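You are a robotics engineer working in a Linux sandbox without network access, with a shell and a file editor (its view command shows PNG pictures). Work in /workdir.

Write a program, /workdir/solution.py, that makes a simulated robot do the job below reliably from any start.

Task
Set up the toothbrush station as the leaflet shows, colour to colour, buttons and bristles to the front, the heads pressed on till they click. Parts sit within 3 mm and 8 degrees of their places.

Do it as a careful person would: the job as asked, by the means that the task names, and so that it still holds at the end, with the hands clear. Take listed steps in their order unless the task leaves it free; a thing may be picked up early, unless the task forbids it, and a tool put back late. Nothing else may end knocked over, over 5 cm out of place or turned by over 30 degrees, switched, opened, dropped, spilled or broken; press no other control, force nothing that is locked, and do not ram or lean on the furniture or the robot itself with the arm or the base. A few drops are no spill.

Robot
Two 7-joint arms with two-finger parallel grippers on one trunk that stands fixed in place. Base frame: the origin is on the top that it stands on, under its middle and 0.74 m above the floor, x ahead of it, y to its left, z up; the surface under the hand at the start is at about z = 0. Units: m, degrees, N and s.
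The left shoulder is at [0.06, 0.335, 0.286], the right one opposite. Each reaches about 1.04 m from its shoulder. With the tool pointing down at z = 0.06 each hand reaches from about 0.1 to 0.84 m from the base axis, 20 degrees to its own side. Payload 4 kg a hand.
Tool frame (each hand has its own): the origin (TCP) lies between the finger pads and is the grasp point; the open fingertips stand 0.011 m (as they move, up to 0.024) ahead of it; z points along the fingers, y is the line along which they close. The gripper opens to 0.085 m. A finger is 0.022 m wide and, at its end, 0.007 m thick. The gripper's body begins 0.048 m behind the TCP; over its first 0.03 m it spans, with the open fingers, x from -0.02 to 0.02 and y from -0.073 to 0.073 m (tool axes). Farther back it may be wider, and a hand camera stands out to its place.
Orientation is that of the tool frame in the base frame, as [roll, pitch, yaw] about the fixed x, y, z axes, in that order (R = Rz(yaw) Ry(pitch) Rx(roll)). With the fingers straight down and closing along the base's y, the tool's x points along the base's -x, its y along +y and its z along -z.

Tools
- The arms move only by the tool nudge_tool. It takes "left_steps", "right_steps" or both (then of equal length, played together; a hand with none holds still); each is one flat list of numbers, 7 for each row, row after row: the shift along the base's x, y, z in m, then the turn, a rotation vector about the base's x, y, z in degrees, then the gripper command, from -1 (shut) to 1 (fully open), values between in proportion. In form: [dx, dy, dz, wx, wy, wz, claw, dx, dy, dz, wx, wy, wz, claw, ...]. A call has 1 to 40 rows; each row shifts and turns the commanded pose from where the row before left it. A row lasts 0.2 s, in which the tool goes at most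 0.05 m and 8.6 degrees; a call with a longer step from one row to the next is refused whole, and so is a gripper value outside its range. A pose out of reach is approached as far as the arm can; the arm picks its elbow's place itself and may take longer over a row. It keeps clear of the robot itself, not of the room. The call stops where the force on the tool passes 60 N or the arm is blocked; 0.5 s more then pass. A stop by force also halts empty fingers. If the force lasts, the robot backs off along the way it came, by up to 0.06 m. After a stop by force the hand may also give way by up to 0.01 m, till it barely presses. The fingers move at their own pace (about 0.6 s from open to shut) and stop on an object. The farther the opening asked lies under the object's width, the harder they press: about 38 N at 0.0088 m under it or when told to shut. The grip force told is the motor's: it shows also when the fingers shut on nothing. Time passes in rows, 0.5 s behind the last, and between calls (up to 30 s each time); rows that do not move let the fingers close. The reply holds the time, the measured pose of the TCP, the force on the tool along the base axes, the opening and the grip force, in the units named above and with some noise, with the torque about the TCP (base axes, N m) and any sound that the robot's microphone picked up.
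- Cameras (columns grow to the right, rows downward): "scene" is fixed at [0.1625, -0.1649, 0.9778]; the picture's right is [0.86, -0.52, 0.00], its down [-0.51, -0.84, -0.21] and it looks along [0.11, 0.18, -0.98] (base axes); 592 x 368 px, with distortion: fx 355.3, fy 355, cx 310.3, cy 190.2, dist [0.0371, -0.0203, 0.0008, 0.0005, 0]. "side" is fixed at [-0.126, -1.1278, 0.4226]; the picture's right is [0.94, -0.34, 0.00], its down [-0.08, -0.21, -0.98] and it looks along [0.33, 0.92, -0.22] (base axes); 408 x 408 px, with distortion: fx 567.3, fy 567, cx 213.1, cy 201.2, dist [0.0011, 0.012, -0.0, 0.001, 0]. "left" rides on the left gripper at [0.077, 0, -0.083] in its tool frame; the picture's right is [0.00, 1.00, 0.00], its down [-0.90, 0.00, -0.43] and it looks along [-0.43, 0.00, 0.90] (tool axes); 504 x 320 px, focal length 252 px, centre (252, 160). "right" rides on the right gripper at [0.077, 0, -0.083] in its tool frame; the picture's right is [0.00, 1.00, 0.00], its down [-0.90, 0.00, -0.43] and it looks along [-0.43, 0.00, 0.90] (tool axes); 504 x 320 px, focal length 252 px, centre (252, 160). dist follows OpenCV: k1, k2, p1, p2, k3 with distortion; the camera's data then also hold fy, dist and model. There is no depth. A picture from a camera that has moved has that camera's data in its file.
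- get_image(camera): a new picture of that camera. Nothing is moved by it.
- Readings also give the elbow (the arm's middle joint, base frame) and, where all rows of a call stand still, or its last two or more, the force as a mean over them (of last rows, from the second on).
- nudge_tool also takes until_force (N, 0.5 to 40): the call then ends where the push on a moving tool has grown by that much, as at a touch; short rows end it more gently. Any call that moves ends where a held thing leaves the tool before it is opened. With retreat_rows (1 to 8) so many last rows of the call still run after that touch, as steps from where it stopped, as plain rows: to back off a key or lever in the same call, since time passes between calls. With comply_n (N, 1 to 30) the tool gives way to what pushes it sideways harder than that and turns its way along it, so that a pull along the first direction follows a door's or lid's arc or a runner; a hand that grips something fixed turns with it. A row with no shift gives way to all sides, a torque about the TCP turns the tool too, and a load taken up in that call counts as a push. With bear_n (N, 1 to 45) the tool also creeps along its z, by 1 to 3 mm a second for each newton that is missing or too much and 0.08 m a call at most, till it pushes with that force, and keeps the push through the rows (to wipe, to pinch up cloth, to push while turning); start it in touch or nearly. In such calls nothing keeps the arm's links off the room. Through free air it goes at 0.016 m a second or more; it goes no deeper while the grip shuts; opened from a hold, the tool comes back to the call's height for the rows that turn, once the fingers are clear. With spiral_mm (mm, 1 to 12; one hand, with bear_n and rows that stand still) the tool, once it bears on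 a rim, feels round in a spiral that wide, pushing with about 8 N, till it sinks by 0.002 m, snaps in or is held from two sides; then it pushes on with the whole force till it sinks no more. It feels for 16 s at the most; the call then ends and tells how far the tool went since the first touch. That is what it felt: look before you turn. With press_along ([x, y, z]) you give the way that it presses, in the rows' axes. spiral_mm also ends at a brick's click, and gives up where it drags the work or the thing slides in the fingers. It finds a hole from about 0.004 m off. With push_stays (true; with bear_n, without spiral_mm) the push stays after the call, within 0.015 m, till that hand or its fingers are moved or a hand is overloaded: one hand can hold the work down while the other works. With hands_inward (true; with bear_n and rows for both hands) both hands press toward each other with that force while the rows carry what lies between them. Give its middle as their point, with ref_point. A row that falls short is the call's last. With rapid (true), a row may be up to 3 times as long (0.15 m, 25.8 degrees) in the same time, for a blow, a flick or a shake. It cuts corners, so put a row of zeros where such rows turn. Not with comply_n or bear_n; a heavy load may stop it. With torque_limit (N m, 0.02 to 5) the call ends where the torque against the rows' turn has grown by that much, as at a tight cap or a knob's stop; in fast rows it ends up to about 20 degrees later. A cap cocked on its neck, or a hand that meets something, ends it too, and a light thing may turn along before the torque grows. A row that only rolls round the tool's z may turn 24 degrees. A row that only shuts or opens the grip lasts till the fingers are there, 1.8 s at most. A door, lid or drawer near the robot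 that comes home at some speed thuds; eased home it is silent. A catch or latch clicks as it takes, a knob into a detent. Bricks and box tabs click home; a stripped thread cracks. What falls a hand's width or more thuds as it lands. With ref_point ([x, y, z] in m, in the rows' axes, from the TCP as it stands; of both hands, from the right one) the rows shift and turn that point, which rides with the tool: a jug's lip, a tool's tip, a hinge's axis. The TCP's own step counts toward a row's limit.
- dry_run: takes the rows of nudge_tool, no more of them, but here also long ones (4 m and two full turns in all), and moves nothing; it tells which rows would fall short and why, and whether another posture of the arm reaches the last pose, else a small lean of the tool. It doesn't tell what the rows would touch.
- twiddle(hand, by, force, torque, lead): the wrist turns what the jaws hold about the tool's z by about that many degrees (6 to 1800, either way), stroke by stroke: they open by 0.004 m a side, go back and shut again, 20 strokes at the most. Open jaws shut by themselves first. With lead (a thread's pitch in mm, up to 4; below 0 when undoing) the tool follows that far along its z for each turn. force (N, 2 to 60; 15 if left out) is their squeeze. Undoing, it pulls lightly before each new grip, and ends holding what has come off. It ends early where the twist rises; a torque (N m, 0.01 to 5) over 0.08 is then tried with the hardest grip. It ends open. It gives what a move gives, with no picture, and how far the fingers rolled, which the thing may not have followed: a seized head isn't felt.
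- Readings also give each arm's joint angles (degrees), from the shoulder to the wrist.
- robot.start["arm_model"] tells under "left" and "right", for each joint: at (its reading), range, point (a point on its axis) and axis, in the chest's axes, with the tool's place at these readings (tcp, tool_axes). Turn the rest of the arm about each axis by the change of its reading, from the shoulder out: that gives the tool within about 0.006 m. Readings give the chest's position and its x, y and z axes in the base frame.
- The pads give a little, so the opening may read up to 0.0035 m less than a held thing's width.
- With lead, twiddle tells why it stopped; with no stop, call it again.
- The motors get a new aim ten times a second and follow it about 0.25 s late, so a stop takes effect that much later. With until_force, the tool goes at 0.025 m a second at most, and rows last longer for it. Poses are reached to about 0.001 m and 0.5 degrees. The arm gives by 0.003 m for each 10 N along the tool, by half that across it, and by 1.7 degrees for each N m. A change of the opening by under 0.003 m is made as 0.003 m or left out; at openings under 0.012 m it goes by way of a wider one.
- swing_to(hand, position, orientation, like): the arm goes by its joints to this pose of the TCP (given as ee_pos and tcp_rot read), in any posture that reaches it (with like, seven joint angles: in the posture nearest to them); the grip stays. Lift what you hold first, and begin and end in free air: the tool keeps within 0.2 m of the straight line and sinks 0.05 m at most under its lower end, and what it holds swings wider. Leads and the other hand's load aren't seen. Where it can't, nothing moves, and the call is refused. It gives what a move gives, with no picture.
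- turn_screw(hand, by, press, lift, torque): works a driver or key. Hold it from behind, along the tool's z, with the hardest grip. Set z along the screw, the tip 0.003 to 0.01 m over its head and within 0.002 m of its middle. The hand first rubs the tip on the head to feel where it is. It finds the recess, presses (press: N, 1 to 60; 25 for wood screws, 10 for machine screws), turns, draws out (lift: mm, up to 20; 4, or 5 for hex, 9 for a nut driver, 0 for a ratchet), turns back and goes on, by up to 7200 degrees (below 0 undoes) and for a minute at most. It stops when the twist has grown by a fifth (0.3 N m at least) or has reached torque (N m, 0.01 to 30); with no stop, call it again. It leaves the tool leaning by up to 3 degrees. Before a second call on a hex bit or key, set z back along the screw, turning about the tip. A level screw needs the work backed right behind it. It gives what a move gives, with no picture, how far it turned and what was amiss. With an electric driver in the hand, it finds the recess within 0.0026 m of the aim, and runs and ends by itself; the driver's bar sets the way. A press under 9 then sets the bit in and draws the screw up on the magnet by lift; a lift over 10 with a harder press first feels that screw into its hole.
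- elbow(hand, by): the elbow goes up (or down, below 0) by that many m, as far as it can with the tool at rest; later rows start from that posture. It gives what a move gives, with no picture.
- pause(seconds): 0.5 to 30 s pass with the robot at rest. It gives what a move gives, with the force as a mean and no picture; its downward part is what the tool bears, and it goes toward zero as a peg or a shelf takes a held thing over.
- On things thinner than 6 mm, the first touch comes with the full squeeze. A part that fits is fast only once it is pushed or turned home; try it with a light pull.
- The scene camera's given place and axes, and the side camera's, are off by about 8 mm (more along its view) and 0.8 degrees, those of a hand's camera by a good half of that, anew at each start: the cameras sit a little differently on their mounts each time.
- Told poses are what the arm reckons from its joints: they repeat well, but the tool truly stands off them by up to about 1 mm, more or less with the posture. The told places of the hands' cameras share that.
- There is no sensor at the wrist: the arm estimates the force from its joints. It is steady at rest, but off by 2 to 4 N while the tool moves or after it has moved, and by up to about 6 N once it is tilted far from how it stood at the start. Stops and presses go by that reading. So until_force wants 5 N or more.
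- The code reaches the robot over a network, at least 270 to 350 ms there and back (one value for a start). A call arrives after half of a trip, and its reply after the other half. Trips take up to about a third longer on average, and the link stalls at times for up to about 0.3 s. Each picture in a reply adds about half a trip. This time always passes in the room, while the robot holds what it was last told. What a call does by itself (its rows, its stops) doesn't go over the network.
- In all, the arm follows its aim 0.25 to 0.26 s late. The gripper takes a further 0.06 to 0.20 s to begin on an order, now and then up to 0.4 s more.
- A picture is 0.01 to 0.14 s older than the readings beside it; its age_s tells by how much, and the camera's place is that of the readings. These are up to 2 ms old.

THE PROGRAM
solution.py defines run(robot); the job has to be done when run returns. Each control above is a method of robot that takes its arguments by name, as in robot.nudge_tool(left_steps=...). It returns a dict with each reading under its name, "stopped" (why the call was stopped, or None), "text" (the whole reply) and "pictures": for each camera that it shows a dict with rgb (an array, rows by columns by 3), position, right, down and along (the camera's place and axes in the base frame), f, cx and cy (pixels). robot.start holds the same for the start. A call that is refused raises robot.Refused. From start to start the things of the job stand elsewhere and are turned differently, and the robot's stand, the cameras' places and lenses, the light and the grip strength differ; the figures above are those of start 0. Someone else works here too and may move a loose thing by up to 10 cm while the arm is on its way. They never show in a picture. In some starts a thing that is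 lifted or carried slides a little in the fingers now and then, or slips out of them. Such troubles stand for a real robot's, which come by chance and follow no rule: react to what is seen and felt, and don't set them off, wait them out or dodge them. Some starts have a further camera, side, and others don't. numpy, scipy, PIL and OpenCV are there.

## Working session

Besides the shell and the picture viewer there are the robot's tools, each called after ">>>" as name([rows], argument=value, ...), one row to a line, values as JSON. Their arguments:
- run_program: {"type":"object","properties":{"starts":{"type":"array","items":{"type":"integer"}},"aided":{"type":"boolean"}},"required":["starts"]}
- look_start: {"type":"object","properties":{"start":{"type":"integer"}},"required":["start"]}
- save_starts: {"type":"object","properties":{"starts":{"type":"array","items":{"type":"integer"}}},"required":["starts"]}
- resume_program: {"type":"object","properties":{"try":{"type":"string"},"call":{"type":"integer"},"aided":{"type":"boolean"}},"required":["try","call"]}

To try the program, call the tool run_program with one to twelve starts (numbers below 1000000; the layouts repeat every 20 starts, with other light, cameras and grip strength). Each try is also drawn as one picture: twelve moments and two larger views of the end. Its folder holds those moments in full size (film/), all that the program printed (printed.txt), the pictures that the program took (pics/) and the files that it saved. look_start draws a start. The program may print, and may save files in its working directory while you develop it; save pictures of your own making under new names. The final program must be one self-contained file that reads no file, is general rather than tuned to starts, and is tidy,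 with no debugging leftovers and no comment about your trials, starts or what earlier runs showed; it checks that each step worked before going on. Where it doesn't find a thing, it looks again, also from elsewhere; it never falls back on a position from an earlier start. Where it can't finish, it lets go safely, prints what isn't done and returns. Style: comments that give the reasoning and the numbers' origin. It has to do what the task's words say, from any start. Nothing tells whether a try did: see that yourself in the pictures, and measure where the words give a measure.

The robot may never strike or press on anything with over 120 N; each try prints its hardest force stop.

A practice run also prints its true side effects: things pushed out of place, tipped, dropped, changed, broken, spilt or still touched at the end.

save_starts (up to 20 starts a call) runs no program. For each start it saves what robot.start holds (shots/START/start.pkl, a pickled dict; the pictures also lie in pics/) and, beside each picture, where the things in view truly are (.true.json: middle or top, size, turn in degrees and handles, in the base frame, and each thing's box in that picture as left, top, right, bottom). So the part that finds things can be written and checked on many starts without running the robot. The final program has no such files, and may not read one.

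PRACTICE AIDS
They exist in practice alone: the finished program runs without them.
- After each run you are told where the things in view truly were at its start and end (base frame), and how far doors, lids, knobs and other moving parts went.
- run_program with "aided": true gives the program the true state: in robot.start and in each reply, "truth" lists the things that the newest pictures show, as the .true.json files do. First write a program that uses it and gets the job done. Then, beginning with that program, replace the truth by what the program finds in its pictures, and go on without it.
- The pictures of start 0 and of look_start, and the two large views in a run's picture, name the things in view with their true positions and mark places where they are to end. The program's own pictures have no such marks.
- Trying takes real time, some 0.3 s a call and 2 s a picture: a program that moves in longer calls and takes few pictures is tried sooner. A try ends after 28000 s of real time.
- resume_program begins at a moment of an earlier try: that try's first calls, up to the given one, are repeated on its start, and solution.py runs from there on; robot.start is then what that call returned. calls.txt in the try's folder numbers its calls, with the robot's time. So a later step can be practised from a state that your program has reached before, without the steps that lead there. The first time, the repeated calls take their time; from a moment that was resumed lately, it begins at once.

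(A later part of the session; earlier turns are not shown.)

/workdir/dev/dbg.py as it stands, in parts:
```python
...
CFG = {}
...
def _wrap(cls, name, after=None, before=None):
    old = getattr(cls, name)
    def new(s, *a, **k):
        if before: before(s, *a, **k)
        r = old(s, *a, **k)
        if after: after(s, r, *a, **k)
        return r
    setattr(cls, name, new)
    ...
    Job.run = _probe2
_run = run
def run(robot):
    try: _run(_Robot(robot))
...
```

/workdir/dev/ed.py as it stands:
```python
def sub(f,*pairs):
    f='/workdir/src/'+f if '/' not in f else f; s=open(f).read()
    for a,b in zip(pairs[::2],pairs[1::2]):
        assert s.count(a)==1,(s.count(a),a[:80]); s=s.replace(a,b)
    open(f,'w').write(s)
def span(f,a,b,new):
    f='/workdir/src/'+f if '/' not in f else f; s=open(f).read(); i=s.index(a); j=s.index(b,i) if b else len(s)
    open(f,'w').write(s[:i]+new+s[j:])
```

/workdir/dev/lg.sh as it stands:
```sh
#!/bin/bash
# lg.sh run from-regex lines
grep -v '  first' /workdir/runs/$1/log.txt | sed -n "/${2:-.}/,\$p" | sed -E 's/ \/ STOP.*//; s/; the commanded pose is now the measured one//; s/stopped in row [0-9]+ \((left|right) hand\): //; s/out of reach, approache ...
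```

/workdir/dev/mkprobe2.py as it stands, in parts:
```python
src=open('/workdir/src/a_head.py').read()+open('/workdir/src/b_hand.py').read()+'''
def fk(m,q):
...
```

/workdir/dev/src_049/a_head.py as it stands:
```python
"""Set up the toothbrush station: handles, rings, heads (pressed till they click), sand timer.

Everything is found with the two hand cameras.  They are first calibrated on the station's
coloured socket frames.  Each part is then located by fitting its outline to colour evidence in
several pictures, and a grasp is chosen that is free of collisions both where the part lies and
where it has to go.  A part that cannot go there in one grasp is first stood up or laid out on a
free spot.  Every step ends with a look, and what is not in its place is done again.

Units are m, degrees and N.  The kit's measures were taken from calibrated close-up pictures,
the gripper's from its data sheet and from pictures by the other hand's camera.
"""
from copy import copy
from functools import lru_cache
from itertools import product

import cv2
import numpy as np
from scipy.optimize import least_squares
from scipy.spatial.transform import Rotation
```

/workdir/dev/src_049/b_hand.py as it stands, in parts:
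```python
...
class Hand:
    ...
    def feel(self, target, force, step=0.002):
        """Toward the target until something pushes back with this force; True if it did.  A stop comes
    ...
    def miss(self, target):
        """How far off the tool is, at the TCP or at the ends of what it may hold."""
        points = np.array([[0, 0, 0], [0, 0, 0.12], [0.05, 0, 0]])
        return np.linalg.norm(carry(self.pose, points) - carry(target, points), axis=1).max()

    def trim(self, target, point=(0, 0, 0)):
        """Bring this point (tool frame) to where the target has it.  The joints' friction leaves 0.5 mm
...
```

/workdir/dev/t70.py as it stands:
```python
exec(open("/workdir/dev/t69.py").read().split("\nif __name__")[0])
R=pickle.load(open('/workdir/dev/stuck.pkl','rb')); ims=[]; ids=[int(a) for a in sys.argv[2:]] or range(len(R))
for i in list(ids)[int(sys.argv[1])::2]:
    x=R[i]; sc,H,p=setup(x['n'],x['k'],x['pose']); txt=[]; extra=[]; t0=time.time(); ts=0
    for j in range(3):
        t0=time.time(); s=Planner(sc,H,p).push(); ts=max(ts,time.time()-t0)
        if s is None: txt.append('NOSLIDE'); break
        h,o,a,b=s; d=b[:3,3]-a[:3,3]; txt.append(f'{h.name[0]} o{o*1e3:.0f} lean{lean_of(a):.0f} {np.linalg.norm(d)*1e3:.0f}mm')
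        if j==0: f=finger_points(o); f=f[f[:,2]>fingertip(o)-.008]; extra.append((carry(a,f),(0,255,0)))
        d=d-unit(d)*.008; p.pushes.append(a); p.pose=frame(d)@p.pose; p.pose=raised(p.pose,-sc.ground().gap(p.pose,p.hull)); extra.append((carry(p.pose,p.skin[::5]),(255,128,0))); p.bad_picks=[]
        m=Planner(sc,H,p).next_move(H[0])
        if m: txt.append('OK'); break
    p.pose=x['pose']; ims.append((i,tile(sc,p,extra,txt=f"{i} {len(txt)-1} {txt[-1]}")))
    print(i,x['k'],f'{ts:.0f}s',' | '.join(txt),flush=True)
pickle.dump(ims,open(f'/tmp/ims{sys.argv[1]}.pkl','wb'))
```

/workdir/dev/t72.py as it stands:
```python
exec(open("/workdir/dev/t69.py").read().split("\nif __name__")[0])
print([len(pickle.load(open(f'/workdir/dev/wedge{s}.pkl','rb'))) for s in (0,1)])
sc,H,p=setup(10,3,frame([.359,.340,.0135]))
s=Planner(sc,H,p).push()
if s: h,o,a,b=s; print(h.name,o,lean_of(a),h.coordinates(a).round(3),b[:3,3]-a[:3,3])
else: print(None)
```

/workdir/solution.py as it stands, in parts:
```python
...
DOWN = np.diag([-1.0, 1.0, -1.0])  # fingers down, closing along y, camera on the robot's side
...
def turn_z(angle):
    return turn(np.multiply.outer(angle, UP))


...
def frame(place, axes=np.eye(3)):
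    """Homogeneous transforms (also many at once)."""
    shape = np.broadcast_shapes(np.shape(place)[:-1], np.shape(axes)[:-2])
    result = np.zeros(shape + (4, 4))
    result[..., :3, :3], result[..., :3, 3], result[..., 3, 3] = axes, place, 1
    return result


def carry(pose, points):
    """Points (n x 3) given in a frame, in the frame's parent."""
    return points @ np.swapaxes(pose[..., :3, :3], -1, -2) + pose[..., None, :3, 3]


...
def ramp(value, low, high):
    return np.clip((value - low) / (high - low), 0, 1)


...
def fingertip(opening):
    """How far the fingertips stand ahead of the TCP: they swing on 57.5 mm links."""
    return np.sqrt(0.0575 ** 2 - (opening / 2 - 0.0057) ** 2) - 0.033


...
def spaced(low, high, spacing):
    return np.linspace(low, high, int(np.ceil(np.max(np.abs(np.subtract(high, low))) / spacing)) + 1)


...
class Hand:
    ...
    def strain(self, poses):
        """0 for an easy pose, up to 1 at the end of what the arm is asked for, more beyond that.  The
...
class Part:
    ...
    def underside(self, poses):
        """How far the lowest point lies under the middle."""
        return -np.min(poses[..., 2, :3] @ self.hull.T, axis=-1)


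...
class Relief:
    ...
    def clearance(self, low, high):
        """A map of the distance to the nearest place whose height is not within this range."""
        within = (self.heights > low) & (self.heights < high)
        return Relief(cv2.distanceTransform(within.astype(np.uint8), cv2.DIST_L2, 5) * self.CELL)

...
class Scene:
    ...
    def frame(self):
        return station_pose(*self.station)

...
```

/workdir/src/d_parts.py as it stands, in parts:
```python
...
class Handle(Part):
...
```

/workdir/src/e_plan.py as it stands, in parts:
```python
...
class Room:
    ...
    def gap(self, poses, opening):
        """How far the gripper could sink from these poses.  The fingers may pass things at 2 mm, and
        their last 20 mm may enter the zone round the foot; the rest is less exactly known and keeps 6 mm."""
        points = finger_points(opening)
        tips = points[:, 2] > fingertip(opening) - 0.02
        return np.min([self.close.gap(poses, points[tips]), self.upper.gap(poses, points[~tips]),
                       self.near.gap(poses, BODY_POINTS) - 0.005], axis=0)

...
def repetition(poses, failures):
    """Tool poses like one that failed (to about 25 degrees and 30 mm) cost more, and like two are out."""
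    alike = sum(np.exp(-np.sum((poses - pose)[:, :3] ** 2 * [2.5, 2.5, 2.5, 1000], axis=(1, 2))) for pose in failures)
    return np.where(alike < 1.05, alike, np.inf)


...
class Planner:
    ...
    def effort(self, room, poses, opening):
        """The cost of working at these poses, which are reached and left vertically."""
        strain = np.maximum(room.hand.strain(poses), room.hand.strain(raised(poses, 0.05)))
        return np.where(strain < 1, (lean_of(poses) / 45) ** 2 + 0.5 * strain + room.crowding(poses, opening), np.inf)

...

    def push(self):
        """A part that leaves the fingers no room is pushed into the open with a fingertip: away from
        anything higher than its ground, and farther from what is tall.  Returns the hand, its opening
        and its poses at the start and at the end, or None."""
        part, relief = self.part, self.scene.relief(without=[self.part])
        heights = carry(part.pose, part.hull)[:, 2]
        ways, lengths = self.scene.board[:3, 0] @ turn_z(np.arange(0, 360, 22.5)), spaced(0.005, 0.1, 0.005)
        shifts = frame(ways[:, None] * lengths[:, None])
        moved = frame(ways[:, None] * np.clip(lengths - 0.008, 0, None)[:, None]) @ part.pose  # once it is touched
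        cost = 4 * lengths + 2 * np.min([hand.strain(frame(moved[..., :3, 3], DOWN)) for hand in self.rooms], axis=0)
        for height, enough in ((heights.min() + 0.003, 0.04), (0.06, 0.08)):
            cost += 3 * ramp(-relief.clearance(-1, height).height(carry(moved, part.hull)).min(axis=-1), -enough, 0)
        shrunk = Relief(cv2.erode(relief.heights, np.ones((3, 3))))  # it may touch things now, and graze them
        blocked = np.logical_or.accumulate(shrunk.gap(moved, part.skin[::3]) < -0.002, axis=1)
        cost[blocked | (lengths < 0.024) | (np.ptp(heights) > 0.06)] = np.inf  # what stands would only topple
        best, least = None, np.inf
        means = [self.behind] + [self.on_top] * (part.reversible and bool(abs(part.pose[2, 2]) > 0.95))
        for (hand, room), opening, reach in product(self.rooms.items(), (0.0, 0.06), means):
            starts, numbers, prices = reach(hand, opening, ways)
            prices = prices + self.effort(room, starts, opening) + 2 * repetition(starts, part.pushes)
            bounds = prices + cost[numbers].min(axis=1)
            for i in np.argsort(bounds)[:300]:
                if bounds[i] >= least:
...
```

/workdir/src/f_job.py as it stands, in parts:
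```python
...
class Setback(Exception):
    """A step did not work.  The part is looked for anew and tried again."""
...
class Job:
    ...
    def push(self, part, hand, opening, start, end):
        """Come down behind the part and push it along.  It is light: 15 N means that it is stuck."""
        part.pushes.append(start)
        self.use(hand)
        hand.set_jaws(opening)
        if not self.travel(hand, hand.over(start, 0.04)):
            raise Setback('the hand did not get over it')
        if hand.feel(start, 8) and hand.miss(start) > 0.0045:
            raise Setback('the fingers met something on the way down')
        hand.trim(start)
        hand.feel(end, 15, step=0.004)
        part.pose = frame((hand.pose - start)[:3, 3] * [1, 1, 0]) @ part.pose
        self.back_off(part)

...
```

```bash
cd /workdir; for r in 050_start1003 050_start1010; do echo == $r; grep -v '  first' runs/$r/log.txt | grep -v 'find\|~moved\|plan\|grasp' | grep -B4 -A1 'slid to\|SETBACK\|PROBE\|! slide' | grep -v '^--' | cut -c1-150; done
```

```text
== 050_start1003
2|4s ! tuck -0.055 > -0.114 
35|89s bearings True [0.25115148 0.02988566 0.02690207] [-1.6 1.8 -10.6 4.0 1.0 9.3][220 210 194] [1.3 -1.6 -13.3 -0.1 -2.8 -3.8][216 210 194]
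49|151s ! slide pink ring l o60 lean 40 [145.3 285.4 50.0] by [39 -39 0] [168 289 13] t0 err[1.0 -0.3 -0.5] true t0 y171.0
50|156s     nudge_tool l [195 253 92] [17 32 -27 131 18 53 81] [-2 1 -2]
54|167s ! nudge_tool left hand out of reach, approached as far as the arm can: row 1 (row 1: the arm would meet the robot's body; short by 0.006 m and
54|167s     nudge_tool l [146 285 56] [31 41 -10 136 13 45 36] [-2 0 -3]
55|170s     nudge_tool l [184 247 49] [32 44 -11 126 12 52 37] [-1 -1 1]
56|172s     nudge_tool l [184 247 69] [31 40 -12 126 11 55 37] [-2 -1 -1]
56|172s ! slid to [206 250 13] t0 err[54.2 27.1 -0.5] true t0 y169.0
69|202s ! PROBE off [-53 -28 0]
84|235s ! slide orange ring l o0 lean 40 [178.2 111.9 40.2] by [-23 -55 0] [176 118 13] t0 err[1.1 0.1 -0.5] true t0 y105.0
85|242s     nudge_tool l [204 114 100] [35 23 -11 129 -10 39 3] [-2 -2 -1]
87|250s     nudge_tool l [178 111 42] [57 48 4 108 -9 64 -46] [-2 -1 2]
88|252s     nudge_tool l [178 111 41] [57 48 4 108 -9 64 -46] [-3 -4 6]
89|256s     nudge_tool l [157 62 41] [62 51 3 101 -12 69 -51] [3 6 7]
90|257s     nudge_tool l [156 58 56] [62 48 3 101 -12 70 -51] [-1 -1 -1]
90|257s ! slid to [155 68 13] t0 err[1.1 -0.3 -0.5] true t0 y104.0
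97|271s ! PROBE off [0 0 -0]
115|311s ! slide blue ring l o60 lean 40 [120.1 373.8 33.7] by [69 29 0] [99 399 4] t0 err[1.1 0.3 -0.5] true t0 y-4.0
116|315s     nudge_tool l [126 436 83] [-27 31 33 138 -12 45 -69] [-1 0 -2]
121|329s     nudge_tool l [121 374 36] [-31 45 15 140 -16 38 33] [0 -1 2]
122|330s     nudge_tool l [121 375 34] [-31 45 16 140 -16 38 32] [-1 1 6]
123|335s     nudge_tool l [188 402 34] [-28 46 15 127 -16 50 28] [-2 -2 4]
124|336s     nudge_tool l [188 402 51] [-28 43 15 127 -15 53 27] [-3 -1 -1]
124|336s ! slid to [167 428 4] t0 err[-0.6 3.6 -0.5] true t0 y0.0
132|355s ! tuck -0.118 > -0.179 
135|359s ! PROBE off [2 -3 -0]
151|400s ! TEST DROP sand timer [247 -109 160]
152|402s ! SETBACK it slipped out of the fingers
160|417s ! search sand timer [245 -117 47] t0 err[1.5 -0.5 -0.0] true t0 y-179.0
166|431s ! PROBE no slide
180|477s ! TEST DROP HEAD pink handle [191 -239 160]
181|479s ! SETBACK it slipped out of the fingers
189|494s ! search HEAD pink handle [162 -238 20] t83 y-22 err[1.0 -0.2 -0.1] true t84 y-113.0
196|510s ! slide HEAD pink handle l o60 lean 20 [102.6 -197.0 41.6] by [23 -10 0] [163 -239 20] t83 y-22 err[1.3 -0.7 -0.1] true t84 y-113.0
197|522s     nudge_tool r [440 -360 360] [21 10 31 87 -5 85 11] [-1 -0 -0]
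199|529s     nudge_tool l [103 -198 81] [55 44 -31 100 8 30 -113] [-0 0 -1]
200|534s     nudge_tool l [102 -198 42] [57 48 -29 101 8 25 -112] [-1 -1 -3]
201|536s     nudge_tool l [126 -206 41] [55 49 -28 98 8 27 -111] [-3 -2 -0]
202|538s     nudge_tool l [127 -206 68] [54 46 -31 98 9 30 -112] [-1 -1 -1]
202|538s ! slid to [186 -248 20] t83 y-22 err[2.7 -2.8 -0.1] true t84 y-108.0
210|559s ! PROBE off [-2 2 -0]
225|606s ! no route left [0.32 0.26 0.14 0.10 0.40 180.60] [0.20 0.27 0.23 -13.41 -7.80 180.64]
228|613s ! TEST DROP pink handle [287 130 230]
229|615s ! SETBACK it slipped out of the fingers
238|631s ! search pink handle [362 115 30] t103 y178 err[1.6 0.1 0.3] true t103 y-95.0
245|648s ! PROBE no slide
246|662s end pics 55 elbows 9 max elbow y-wall -0.102 real 483s cpu 124
== 050_start1010
3|5s ! tuck -0.051 > -0.033 
5|7s ! tuck -0.007 > 0.003 
5|7s ! move failed left [0.38 0.38 0.36 0.00 0.00 360.00] [0.38 0.38 0.36 0.00 0.00 360.00] [95 -21 81 96 21 88 165]
37|91s bearings True [2.98995091e-01 7.98339792e-02 2.92271253e-04] [5.4 -1.4 -1.4 -0.6 -1.3 1.9][242 246 244] [-2.7 -0.4 3.2 4.3 0.7 5.6][205 199 193
57|167s ! slide pink ring l o60 lean 40 [159.3 367.0 41.0] by [-27 65 0] [156 390 4] t0 err[-1.1 -0.3 -0.5] true t0 y-62.0
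58|171s     nudge_tool l [201 384 84] [-25 31 -19 133 17 49 91] [-1 1 1]
61|182s     nudge_tool l [159 366 42] [-34 43 3 135 -10 42 47] [0 2 5]
62|183s     nudge_tool l [159 368 40] [-34 43 3 135 -10 42 48] [-1 2 6]
63|187s     nudge_tool l [133 432 40] [-43 44 8 131 -3 46 54] [0 -1 4]
64|189s     nudge_tool l [133 432 60] [-42 40 9 131 -2 49 54] [-2 1 2]
64|189s ! slid to [129 455 4] t0 err[-0.6 2.0 -0.5] true t0 y-62.0
75|209s ! PROBE off [0 -4 0]
91|245s ! slide orange ring l o0 lean 40 [168.8 320.0 32.0] by [0 -70 0] [162 290 9] t90 err[-0.3 -0.6 0.4] true t90 y-87.0
92|250s     nudge_tool l [209 331 76] [-28 41 -1 127 -14 56 120] [-2 0 2]
93|255s     nudge_tool l [168 320 71] [24 40 30 134 -18 52 23] [-0 2 2]
94|260s     nudge_tool l [169 320 32] [21 47 26 134 -22 46 26] [-1 -0 2]
95|264s     nudge_tool l [170 250 32] [29 46 20 132 -28 49 18] [-2 2 2]
96|266s     nudge_tool l [170 250 59] [31 42 23 132 -26 54 16] [0 1 1]
96|266s ! slid to [163 220 9] t90 err[-1.0 -12.1 0.4] true t90 y-90.0
103|280s ! PROBE off [1 12 0]
118|316s ! slide blue ring l o60 lean 40 [158.1 238.0 42.3] by [-38 -92 0] [155 215 6] t0 err[-0.2 0.3 0.9] true t0 y85.0
119|321s     nudge_tool l [200 210 84] [15 31 -10 129 -9 48 64] [-1 2 2]
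120|326s     nudge_tool l [159 238 83] [59 38 20 129 -9 56 -31] [-0 1 1]
121|331s     nudge_tool l [159 238 43] [57 44 18 129 -12 49 -29] [0 3 0]
122|337s     nudge_tool l [122 145 43] [67 45 12 120 -18 57 -39] [0 1 1]
123|338s     nudge_tool l [122 146 62] [67 42 13 120 -17 60 -40] [0 2 0]
123|338s ! slid to [118 123 6] t0 err[-1.6 -3.3 0.9] true t0 y85.0
130|351s ! PROBE off [0 3 -1]
145|388s ! slide sand timer r o60 lean 20 [297.0 -284.5 28.6] by [-35 -35 0] [242 -301 12] t90 err[-1.8 0.1 -0.1] true t90 y1.0
146|395s     nudge_tool r [278 -322 117] [-4 17 8 133 -15 44 24] [-0 -2 0]
147|399s     nudge_tool r [298 -285 68] [8 29 18 131 -32 42 -23] [1 -1 -0]
148|404s     nudge_tool r [298 -285 29] [5 36 14 132 -37 35 -18] [0 -1 1]
149|407s     nudge_tool r [261 -320 28] [-2 35 14 138 -36 31 -10] [1 -2 -0]
150|409s     nudge_tool r [261 -320 64] [1 28 19 137 -30 38 -15] [1 -2 1]
150|409s ! slid to [206 -336 12] t90 err[-5.6 -34.0 -0.1] true t90 y-179.0
166|447s ! PROBE off [5 34 -0]
180|484s ! TEST DROP HEAD pink handle [273 -143 159]
181|485s ! SETBACK it slipped out of the fingers
189|500s ! search HEAD pink handle [239 -172 15] t95 y-7 err[-1.1 -0.5 1.5] true t94 y82.0
195|514s ! slide HEAD pink handle l o60 lean 0 [233.9 -169.8 30.1] by [-10 23 0] [239 -171 15] t95 y-8 err[-1.2 -0.1 1.5] true t94 y82.0
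196|528s     nudge_tool r [439 -360 360] [4 9 11 86 -2 85 7] [2 -1 0]
198|535s     nudge_tool l [234 -170 70] [68 44 -4 87 4 48 -104] [-1 -0 -1]
199|540s     nudge_tool l [234 -170 30] [69 48 -4 88 4 44 -104] [-0 0 -0]
200|542s     nudge_tool l [224 -147 31] [69 46 -3 94 4 40 -104] [-0 -1 -1]
201|544s     nudge_tool l [224 -146 62] [69 42 -4 94 3 44 -104] [-0 -1 -1]
201|544s ! slid to [230 -148 15] t95 y-8 err[-10.8 13.6 1.5] true t94 y91.0
209|559s ! PROBE off [10 -14 0]
223|597s ! nudge_tool heard: thud
224|598s ! TEST DROP pink handle [249 268 230]
225|600s ! SETBACK it slipped out of the fingers
233|614s ! search pink handle [341 296 33] t82 y-25 err[-0.6 -0.3 -0.2] true t80 y-76.0
239|627s ! slide pink handle l o0 lean 20 [253.1 303.3 38.2] by [28 -28 0] [341 296 33] t81 y-10 err[-1.0 -0.4 0.1] true t80 y-76.0
240|638s     nudge_tool l [385 303 164] [15 22 26 112 -20 62 62] [-1 0 0]
241|643s     nudge_tool l [253 303 78] [7 26 2 133 -4 41 149] [-1 1 1]
242|648s     nudge_tool l [254 304 38] [6 34 1 134 -4 32 150] [-1 0 0]
243|651s     nudge_tool l [282 274 37] [11 35 2 128 -7 37 147] [-2 0 1]
244|652s     nudge_tool l [282 275 94] [10 26 1 126 -5 47 145] [-0 -0 0]
244|652s ! slid to [370 266 33] t81 y-10 err[11.7 -38.5 -2.9] true t78 y-56.0
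259|692s ! PROBE off [-13 37 5]
260|701s end pics 58 elbows 14 max elbow y-wall -0.078 real 508s cpu 133
```

```bash
cd /workdir; grep -E '^(49|5[0-9])\|' runs/050_start1003/log.txt | cut -c1-330
```

```text
49|151s find pink ring l [168 289 13] t0 err[1.0 -0.3 -0.5] true t0 y171.0 c1.00 v2.0
49|151s ! slide pink ring l o60 lean 40 [145.3 285.4 50.0] by [39 -39 0] [168 289 13] t0 err[1.0 -0.3 -0.5] true t0 y171.0
50|156s     nudge_tool l [195 253 92] [17 32 -27 131 18 53 81] [-2 1 -2]
51|159s     nudge_tool l [155 279 90] [30 35 -12 133 11 53 38] [-1 -2 -2]
52|164s   ~moved pink brush ring [152 223 14] by 68 t0
52|164s     nudge_tool l [146 285 56] [31 41 -10 136 13 45 36] [-2 0 -3]
53|166s ! nudge_tool left hand out of reach, approached as far as the arm can: row 1 (row 1: the arm would meet the robot's body; short by 0.006 m and 0.0 degrees)
53|166s     nudge_tool l [146 284 56] [31 41 -10 136 13 45 36] [-2 0 -3]
54|167s ! nudge_tool left hand out of reach, approached as far as the arm can: row 1 (row 1: the arm would meet the robot's body; short by 0.006 m and 0.0 degrees)
54|167s     nudge_tool l [146 285 56] [31 41 -10 136 13 45 36] [-2 0 -3]
55|170s     nudge_tool l [184 247 49] [32 44 -11 126 12 52 37] [-1 -1 1]
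56|172s     nudge_tool l [184 247 69] [31 40 -12 126 11 55 37] [-2 -1 -1]
56|172s ! slid to [206 250 13] t0 err[54.2 27.1 -0.5] true t0 y169.0
```

```bash
cd /workdir; cat > /tmp/e.py <<'E'
exec(open('/workdir/dev/ed.py').read())
sub('f_job.py', '''        if hand.feel(start, 8) and hand.miss(start) > 0.0045:
            raise Setback('the fingers met something on the way down')
        hand.trim(start)
''', '''        if hand.feel(start, 8) and hand.miss(start) > 0.0045:
            raise Setback('the fingers met something on the way down')
        if not hand.trim(start):
            raise Setback('the arm fell short')
''')
sub('e_plan.py', '(lengths < 0.024)', '(lengths < 0.03)')
sub('/workdir/dev/dbg.py', '''_run = run
''', '''if CFG.get('stands'): _wrap(Job, 'get_bearings', lambda s, r: s.scene.stands.extend(Handle.stand + [x, y, 0] for x, y in CFG['stands']))
_run = run
''')
E
python3 /tmp/e.py;  dev/mk.sh "dict(stands=[(0.37,0.24),(0.37,0.305),(0.37,0.37)],limit=3200)"
```

```text
(no output)
```

>>> resume_program(try="048_start1110", call=141, aided=true)

```text
start 1110: the program ran to its end; ended at 1106 s after 271 calls; force stops 0; side effects: none; picture: runs/051_start1110/film.png
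truly, at the start (base frame, m): blue brush handle middle [0.37, 0.24, 0.084], turned -90.0 degrees; blue brush ring middle [0.156, 0.217, 0.005], turned 86.0 degrees; orange brush handle middle [0.37, 0.37, 0.084], turned -90.0 degrees; orange brush ring middle [0.162, 0.291, 0.009], turned -87.0 degrees; pink brush handle middle [0.37, 0.305, 0.084], turned -90.0 degrees; pink brush ring middle [0.157, 0.39, 0.005], turned -62.0 degrees; sand timer middle [0.244, -0.301, 0.012], turned 1.0 degrees; sonic brush head middle [0.362, -0.085, 0.044], turned -90.0 degrees; sonic brush head middle [0.362, -0.145, 0.044], turned -90.0 degrees; sonic brush head middle [0.362, -0.205, 0.044], turned -90.0 degrees; toothbrush leaflet middle [0.579, -0.021, 0.133], turned -89.0 degrees; toothbrush station middle [0.3, 0.08, 0.021], turned -90.0 degrees; green work board middle [0.31, 0.08, 0.012], turned -90.0 degrees
truly, at the end (base frame, m): blue brush handle middle [0.3, 0.148, 0.092], turned -90.0 degrees; blue brush ring middle [0.3, 0.148, 0.147], turned 86.0 degrees; orange brush handle middle [0.3, 0.096, 0.092], turned -90.0 degrees; orange brush ring middle [0.299, 0.096, 0.147], turned 52.0 degrees; pink brush handle middle [0.3, 0.044, 0.092], turned -90.0 degrees; pink brush ring middle [0.301, 0.043, 0.147], turned -128.0 degrees; sand timer middle [0.301, -0.005, 0.055], turned -165.0 degrees; sonic brush head middle [0.297, 0.044, 0.187], turned -89.0 degrees; sonic brush head middle [0.297, 0.096, 0.187], turned -90.0 degrees; sonic brush head middle [0.298, 0.148, 0.187], turned -90.0 degrees
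The station is set up.
```

```bash
cd /workdir; dev/lg.sh 051_start1110 bearings 45 170
```

```text
48|469s bearings True [0.30025005 0.08087231 0.01827291] [-8.1 3.3 2.3 -0.5 -5.4 2.6][145 126 104] [-5.1 0.5 -4.9 4.3 4.0 0.8][142 120 99]
50|507s ! unwind left [-138 -19 -111 85 -18 88 27]
58|530s find pink l [301 45 92] t0 y-1 err[-0.1 0.8 0.0] Tt0 y-90.0 c0.99 v1.1
64|544s find orange l [301 98 90] t0 y0 err[1.0 1.5 -2.0] Tt0 y-91.0 c0.97 v1.1
70|560s find blue l [300 149 92] t0 y2 err[0.3 0.5 0.0] Tt0 y-90.0 c0.90 v1.2
77|578s find pink ring l [359 341 13] t0 err[0.0 1.5 -0.5] Tt0 y-179.0 c0.85 v1.3
77|578s ! plan None
77|578s ! slide pink ring l o60 lean 0 [384.5 375.0 30.1] by [-60 -0 0] [359 341 13] t0 err[0.0 1.5 -0.5] Tt0 y-179.0
81|602s   ~moved pink brush ring [304 339 14] by 55 t0
82|604s ! slid to [299 342 13] t0 err[-5.4 2.7 -0.5] Tt0 y-157.0
88|616s find pink ring l [304 340 13] t0 err[0.4 0.7 -0.5] Tt0 y-157.0 c1.00 v1.4
88|616s plan l hold0 final lean 15>15 yaw 150 cost 0.4 stop 0
94|640s grasp w18.9 F36 [304 340 13] t0 err[-0.6 -0.3 -0.5] Tt1 y-156.0
96|647s load [300 44 192] t0 err[0.0 0.1 -0.4] Tt1 y-156.0 S [300.7 80.6] -0.1
98|654s insert off [0.2 -0.3 -0.2] F [2 -1 -2]
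107|674s find orange ring l [162 292 9] t90 err[0.2 0.8 0.3] Tt90 y-87.0 c0.72 v2.0
107|674s plan l hold0 ASIDE [225 281 18] t90 lean 35>35 yaw 185 cost 5.7 stop 0
112|695s grasp w17.7 F36 [163 292 9] t90 err[0.9 0.7 0.3] Tt90 y-87.0
123|721s find orange ring l [224 281 17] t90 err[0.1 1.3 -1.4] Tt90 y-86.0 c0.83 v1.6
123|721s plan l hold0 final lean 35>55 yaw 183 cost 3.1 stop 6
129|741s grasp w17.7 F37 [224 281 17] t90 err[-0.0 0.8 -1.4] Tt90 y-87.0
132|754s load [300 96 192] t0 err[-0.9 -1.2 -0.9] Tt178 y52.0 S [300.7 80.6] -0.1
134|760s insert off [-0.3 -0.1 7.8] F [2 -1 -5]
143|781s find blue ring l [156 218 4] t0 err[-0.1 0.9 -0.5] Tt0 y86.0 c1.00 v1.3
143|781s plan l hold0 final lean 30>30 yaw 180 cost 1.9 stop 0
149|801s grasp w18.9 F40 [156 218 4] t0 err[0.0 -0.2 -0.5] Tt0 y86.0
151|807s load [301 149 192] t0 err[1.3 -0.2 -0.3] Tt0 y86.0 S [301.2 80.9] 0.3
153|813s insert off [0.2 -0.1 -0.1] F [1 -2 -2]
162|832s find HEAD pink l [365 -84 44] t0 y-2 err[-0.3 0.9 -0.0] Tt0 y-90.0 c0.83 v2.0
162|832s ! changed HEAD blue [365 -205 44] t0 y3 err[-0.6 0.0 0.0] Tt0 y-90.0 was None
162|832s plan l hold0 final lean 0>0 yaw 178 cost -0.0 stop 0
168|850s grasp w11.2 F44 [365 -84 44] t0 y-2 err[-0.3 1.0 -0.0] Tt0 y-90.0
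170|855s load [301 46 223] t0 y-0 err[-0.8 0.9 -0.2] Tt0 y-88.0 S [300.7 80.9] 0.2
172|860s insert off [-0.2 -0.6 6.1] F [2 -1 -1]
173|864s   ~moved pink brush [302 42 92] by 2 t2
173|864s   ~moved pink brush ring [303 41 148] by 4 t1
173|864s   nudge_tool heard: snap
173|864s press off [2.9 -3.6 -1.2] F [-0 1 1]
183|885s find HEAD orange l [365 -144 44] t0 y2 err[-0.1 0.7 0.0] Tt0 y-90.0 c0.81 v2.0
183|885s plan l hold0 final lean 0>0 yaw 182 cost -0.0 stop 0
189|900s grasp w11.2 F45 [365 -144 44] t0 y2 err[-0.2 0.9 0.0] Tt1 y-86.0
191|906s load [301 97 222] t0 y1 err[-0.8 0.1 0.1] Tt1 y-87.0 S [300.3 80.8] -0.0
193|910s insert off [0.6 -0.1 9.8] F [2 -0 -1]
194|915s   ~moved orange brush [302 95 92] by 2 t1
194|915s   ~moved orange brush ring [302 94 148] by 4 t179
```

```bash
cd /workdir; cat > /tmp/e.py <<'E'
exec(open('/workdir/dev/ed.py').read())
span('e_plan.py', '    def push(self', None, '''    def push_costs(self, ways, lengths):
        """The cost of pushing the part by each of these lengths along each of these ways.  It should end
        away from anything higher than its ground, farther from what is tall, and within easy reach."""
        part, relief = self.part, self.scene.relief(without=[self.part])
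        moved = frame(ways[:, None] * np.clip(lengths - 0.008, 0, None)[:, None]) @ part.pose  # from the touch on
        cost = 4 * lengths + 2 * np.min([hand.strain(frame(moved[..., :3, 3], DOWN)) for hand in self.rooms], axis=0)
        for height, enough in ((part.pose[2, 3] - part.underside(part.pose) + 0.003, 0.04), (0.06, 0.08)):
            cost += 3 * ramp(-relief.clearance(-1, height).height(carry(moved, part.hull)).min(axis=-1), -enough, 0)
        shrunk = Relief(cv2.erode(relief.heights, np.ones((3, 3))))  # it may touch things now, and graze them
        blocked = np.logical_or.accumulate(shrunk.gap(moved, part.skin[::3]) < -0.002, axis=1)
        return np.where(blocked | (lengths < 0.03), np.inf, cost)

    def push(self):
        """A part that leaves the fingers no room is moved into the open with one fingertip.  Returns the
        hand, its opening and its poses at the start and at the end; None if there is no such way."""
        part, best, least = self.part, None, np.inf
        if part.underside(part.pose) > 0.03:  # what stands would only topple
            return None
        ways, lengths = self.scene.board[:3, 0] @ turn_z(np.arange(0, 360, 22.5)), spaced(0.005, 0.1, 0.005)
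        cost = self.push_costs(ways, lengths)
        means = [self.behind, self.on_top] if part.reversible and abs(part.pose[2, 2]) > 0.95 else [self.behind]
        for (hand, room), opening, approach in product(self.rooms.items(), (0.0, 0.06), means):
            starts, numbers, prices = approach(hand, opening, ways)
            prices = prices + self.effort(room, starts, opening) + 2 * repetition(starts, part.pushes)
            bounds = prices + cost[numbers].min(axis=1)
            for i in np.argsort(bounds)[:300]:
                if bounds[i] >= least:
                    break
                path = frame(np.outer(lengths, ways[numbers[i]])) @ starts[i]
                free = np.logical_and.accumulate((room.gap(path, opening) > 0.001) & (hand.strain(path) < 1))
                total = np.where(free, prices[i] + cost[numbers[i]], np.inf)
                if total.min() < least:
                    best, least = (hand, opening, starts[i], path[total.argmin()]), total.min()
        return best
''')
sub('a_head.py', '''free spot.  Every step ends with a look, and what is not in its place is done again.
''', '''free spot; one that lies where the fingers have no room is first pushed into the open.  Every step
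is checked by a look or by feel, and what is not in its place is done again.
''')
sub('f_job.py', '''        """Come down behind the part and push it along.  It is light: 15 N means that it is stuck."""''',
 '''        """Set a fingertip down and move the part along with it.  It is light: 15 N means that it is stuck."""''')
E
python3 /tmp/e.py; dev/mk.sh final; awk 'length>120{print FILENAME": "FNR": "length}' solution.py; python3 -m pyflakes solution.py 2>&1 | head; wc -l solution.py; dev/p2.sh t70.py 0 1 5 7 10 11 13 45 57 58 62 75 87 91 | sort -n; OMP_NUM_THREADS=1 python3 dev/t72.py; sed -n '/^def fingertip_poses/,/^class Planner/p;/    def behind/,/    def push_costs/p' solution.py; sed -n '/    def push(self, part/,/    def try_shaft/p' solution.py
```

```text
python3.13: No module named pyflakes
1870 solution.py
0 1 3s r o0 lean20 45mm | OK
1 2 1s r o0 lean40 95mm | OK
5 1 4s l o0 lean20 70mm | OK
7 3 1s l o60 lean40 40mm | OK
10 5 2s l o0 lean40 55mm | OK
11 5 1s l o0 lean40 45mm | OK
13 4 2s l o0 lean40 95mm | OK
45 7 3s r o60 lean0 70mm | OK
57 7 4s r o0 lean20 30mm | l o60 lean0 100mm | OK
58 8 4s r o60 lean20 100mm | OK
62 6 3s l o60 lean20 95mm | OK
75 7 0s NOSLIDE
87 7 2s r o0 lean20 70mm | OK
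91 9 5s r o60 lean20 85mm | OK
[298, 300]
left 0.06 20.00000000000001 [  0.38   0.37   0.04  20.     0.   180.  ] [-0.07  0.    0.  ]
def fingertip_poses(opening):
    """Tool poses of many attitudes that have the lowest edge or corner of one fingertip at the origin."""
    lean, bearing, yaw, finger = combinations((0, 20, 40), np.radians(range(0, 360, 45)), range(0, 360, 30), (-1, 1))
    poses = tool_pose(np.c_[np.zeros((len(lean), 3)), lean * np.cos(bearing), lean * np.sin(bearing), yaw])
    x, y = np.clip(-10 * poses[:, 2, :2], -1, 1).T * [[PAD_HALF_WIDTH], [0.0035]]  # the end is 7 mm thick
    tips = np.c_[x, y + finger * (opening / 2 + 0.0035), np.full(len(x), fingertip(opening))]
    return (poses @ frame(-tips))[(lean > 0) | (bearing == 0)]


class Planner:
    def behind(self, hand, opening, ways):
        """Tool poses with a fingertip low behind the part's middle or one of its ends, for a push along
        one of these ways.  With each comes the number of its way and a cost."""
        part, room, spots = self.part, Room(self.scene, hand), []
        skin, tips = carry(part.pose, part.skin), fingertip_poses(opening)
        aims = carry(part.pose, np.outer([0] if part.reversible else [-0.85, 0, 0.85], UP) * part.hull[:, 2].max())
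        for way, aim, space in product(ways, aims, (0.008, 0.016)):
            in_line = abs((skin - aim) @ np.cross(UP, way)) < PAD_HALF_WIDTH
            spots.append(aim + way * (np.min((skin[in_line] - aim) @ way) - space))
        poses = frame(spots)[:, None] @ tips
        usable = hand.strain(poses) < 1
        usable[usable] = room.close.gap(poses[usable], finger_points(opening)[::5]) > 0  # a quick first sieve
        poses, numbers = poses[usable], np.nonzero(usable)[0] * len(ways) // len(spots)
        gap = room.gap(poses, opening)
        edgewise = 1 - abs(np.sum(poses[:, :3, 1] * ways[numbers], axis=1))  # a round part slips off the narrow side
        return raised(poses, np.minimum(0, 0.002 - gap)), numbers, np.where(gap > 0.0012, 0.7 * edgewise, np.inf)

    def on_top(self, hand, opening, ways):
        """The same with a fingertip on a ring that lies flat, to draw it toward the side that the tool leans
        to.  The arm gives by 2.5 mm as it bears with 8 N.  On the rough board friction alone is not enough,
        so a corner is best, which also sinks 2 mm into the hole."""
        poses = fingertip_poses(opening)
        corner = ramp(abs(poses[:, 2, :2]).min(axis=1), 0.1, 0.4)
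        poses = frame(self.part.pose[:3, 3] + np.outer(0.002 * (1 - corner), UP)) @ poses
        toward = -unit(poses[:, :3, 2] * [1, 1, 0] + 1e-9) @ ways.T
        i, numbers = np.nonzero((toward > 0) & (self.rooms[hand].gap(poses, opening) > 0.001)[:, None])
        return poses[i], numbers, 3.5 - 2.5 * corner[i] - toward[i, numbers]

    def push_costs(self, ways, lengths):
    def push(self, part, hand, opening, start, end):
        """Set a fingertip down and move the part along with it.  It is light: 15 N means that it is stuck."""
        part.pushes.append(start)
        self.use(hand)
        hand.set_jaws(opening)
        if not self.travel(hand, hand.over(start, 0.04)):
            raise Setback('the hand did not get over it')
        if hand.feel(start, 8) and hand.miss(start) > 0.0045:
            raise Setback('the fingers met something on the way down')
        if not hand.trim(start):
            raise Setback('the arm fell short')
        hand.feel(end, 15, step=0.004)
        part.pose = frame((hand.pose - start)[:3, 3] * [1, 1, 0]) @ part.pose
        self.back_off(part)

    def bring(self, part):
        """Take a part to its seat, or a step on the way there."""
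        planner, start = Planner(self.scene, self.hands, part), part.pose
        move = planner.next_move(self.active)
        if move is None:
            push, part.bad_picks = planner.push(), []
            if push is None:
                part.tries += 2
                raise Setback('there is no room for the fingers')
            self.push(part, *push)
            return
        self.grasp(part, move)
        if not (self.insert if move.final else self.set_down)(part, move):
            part.bad_picks.append(move.pick)
            self.put_away(part, move, start)
            self.review()
            raise Setback('it did not get there')
        if move.final:
            self.finish(part, move)

    def try_shaft(self, part):
```

```bash
cd /workdir; cp solution.py dev/final_052.py; cp -r src dev/src_052; md5sum solution.py
```

```text
6790bf257e6c414b64d374cf83a40315  solution.py
```

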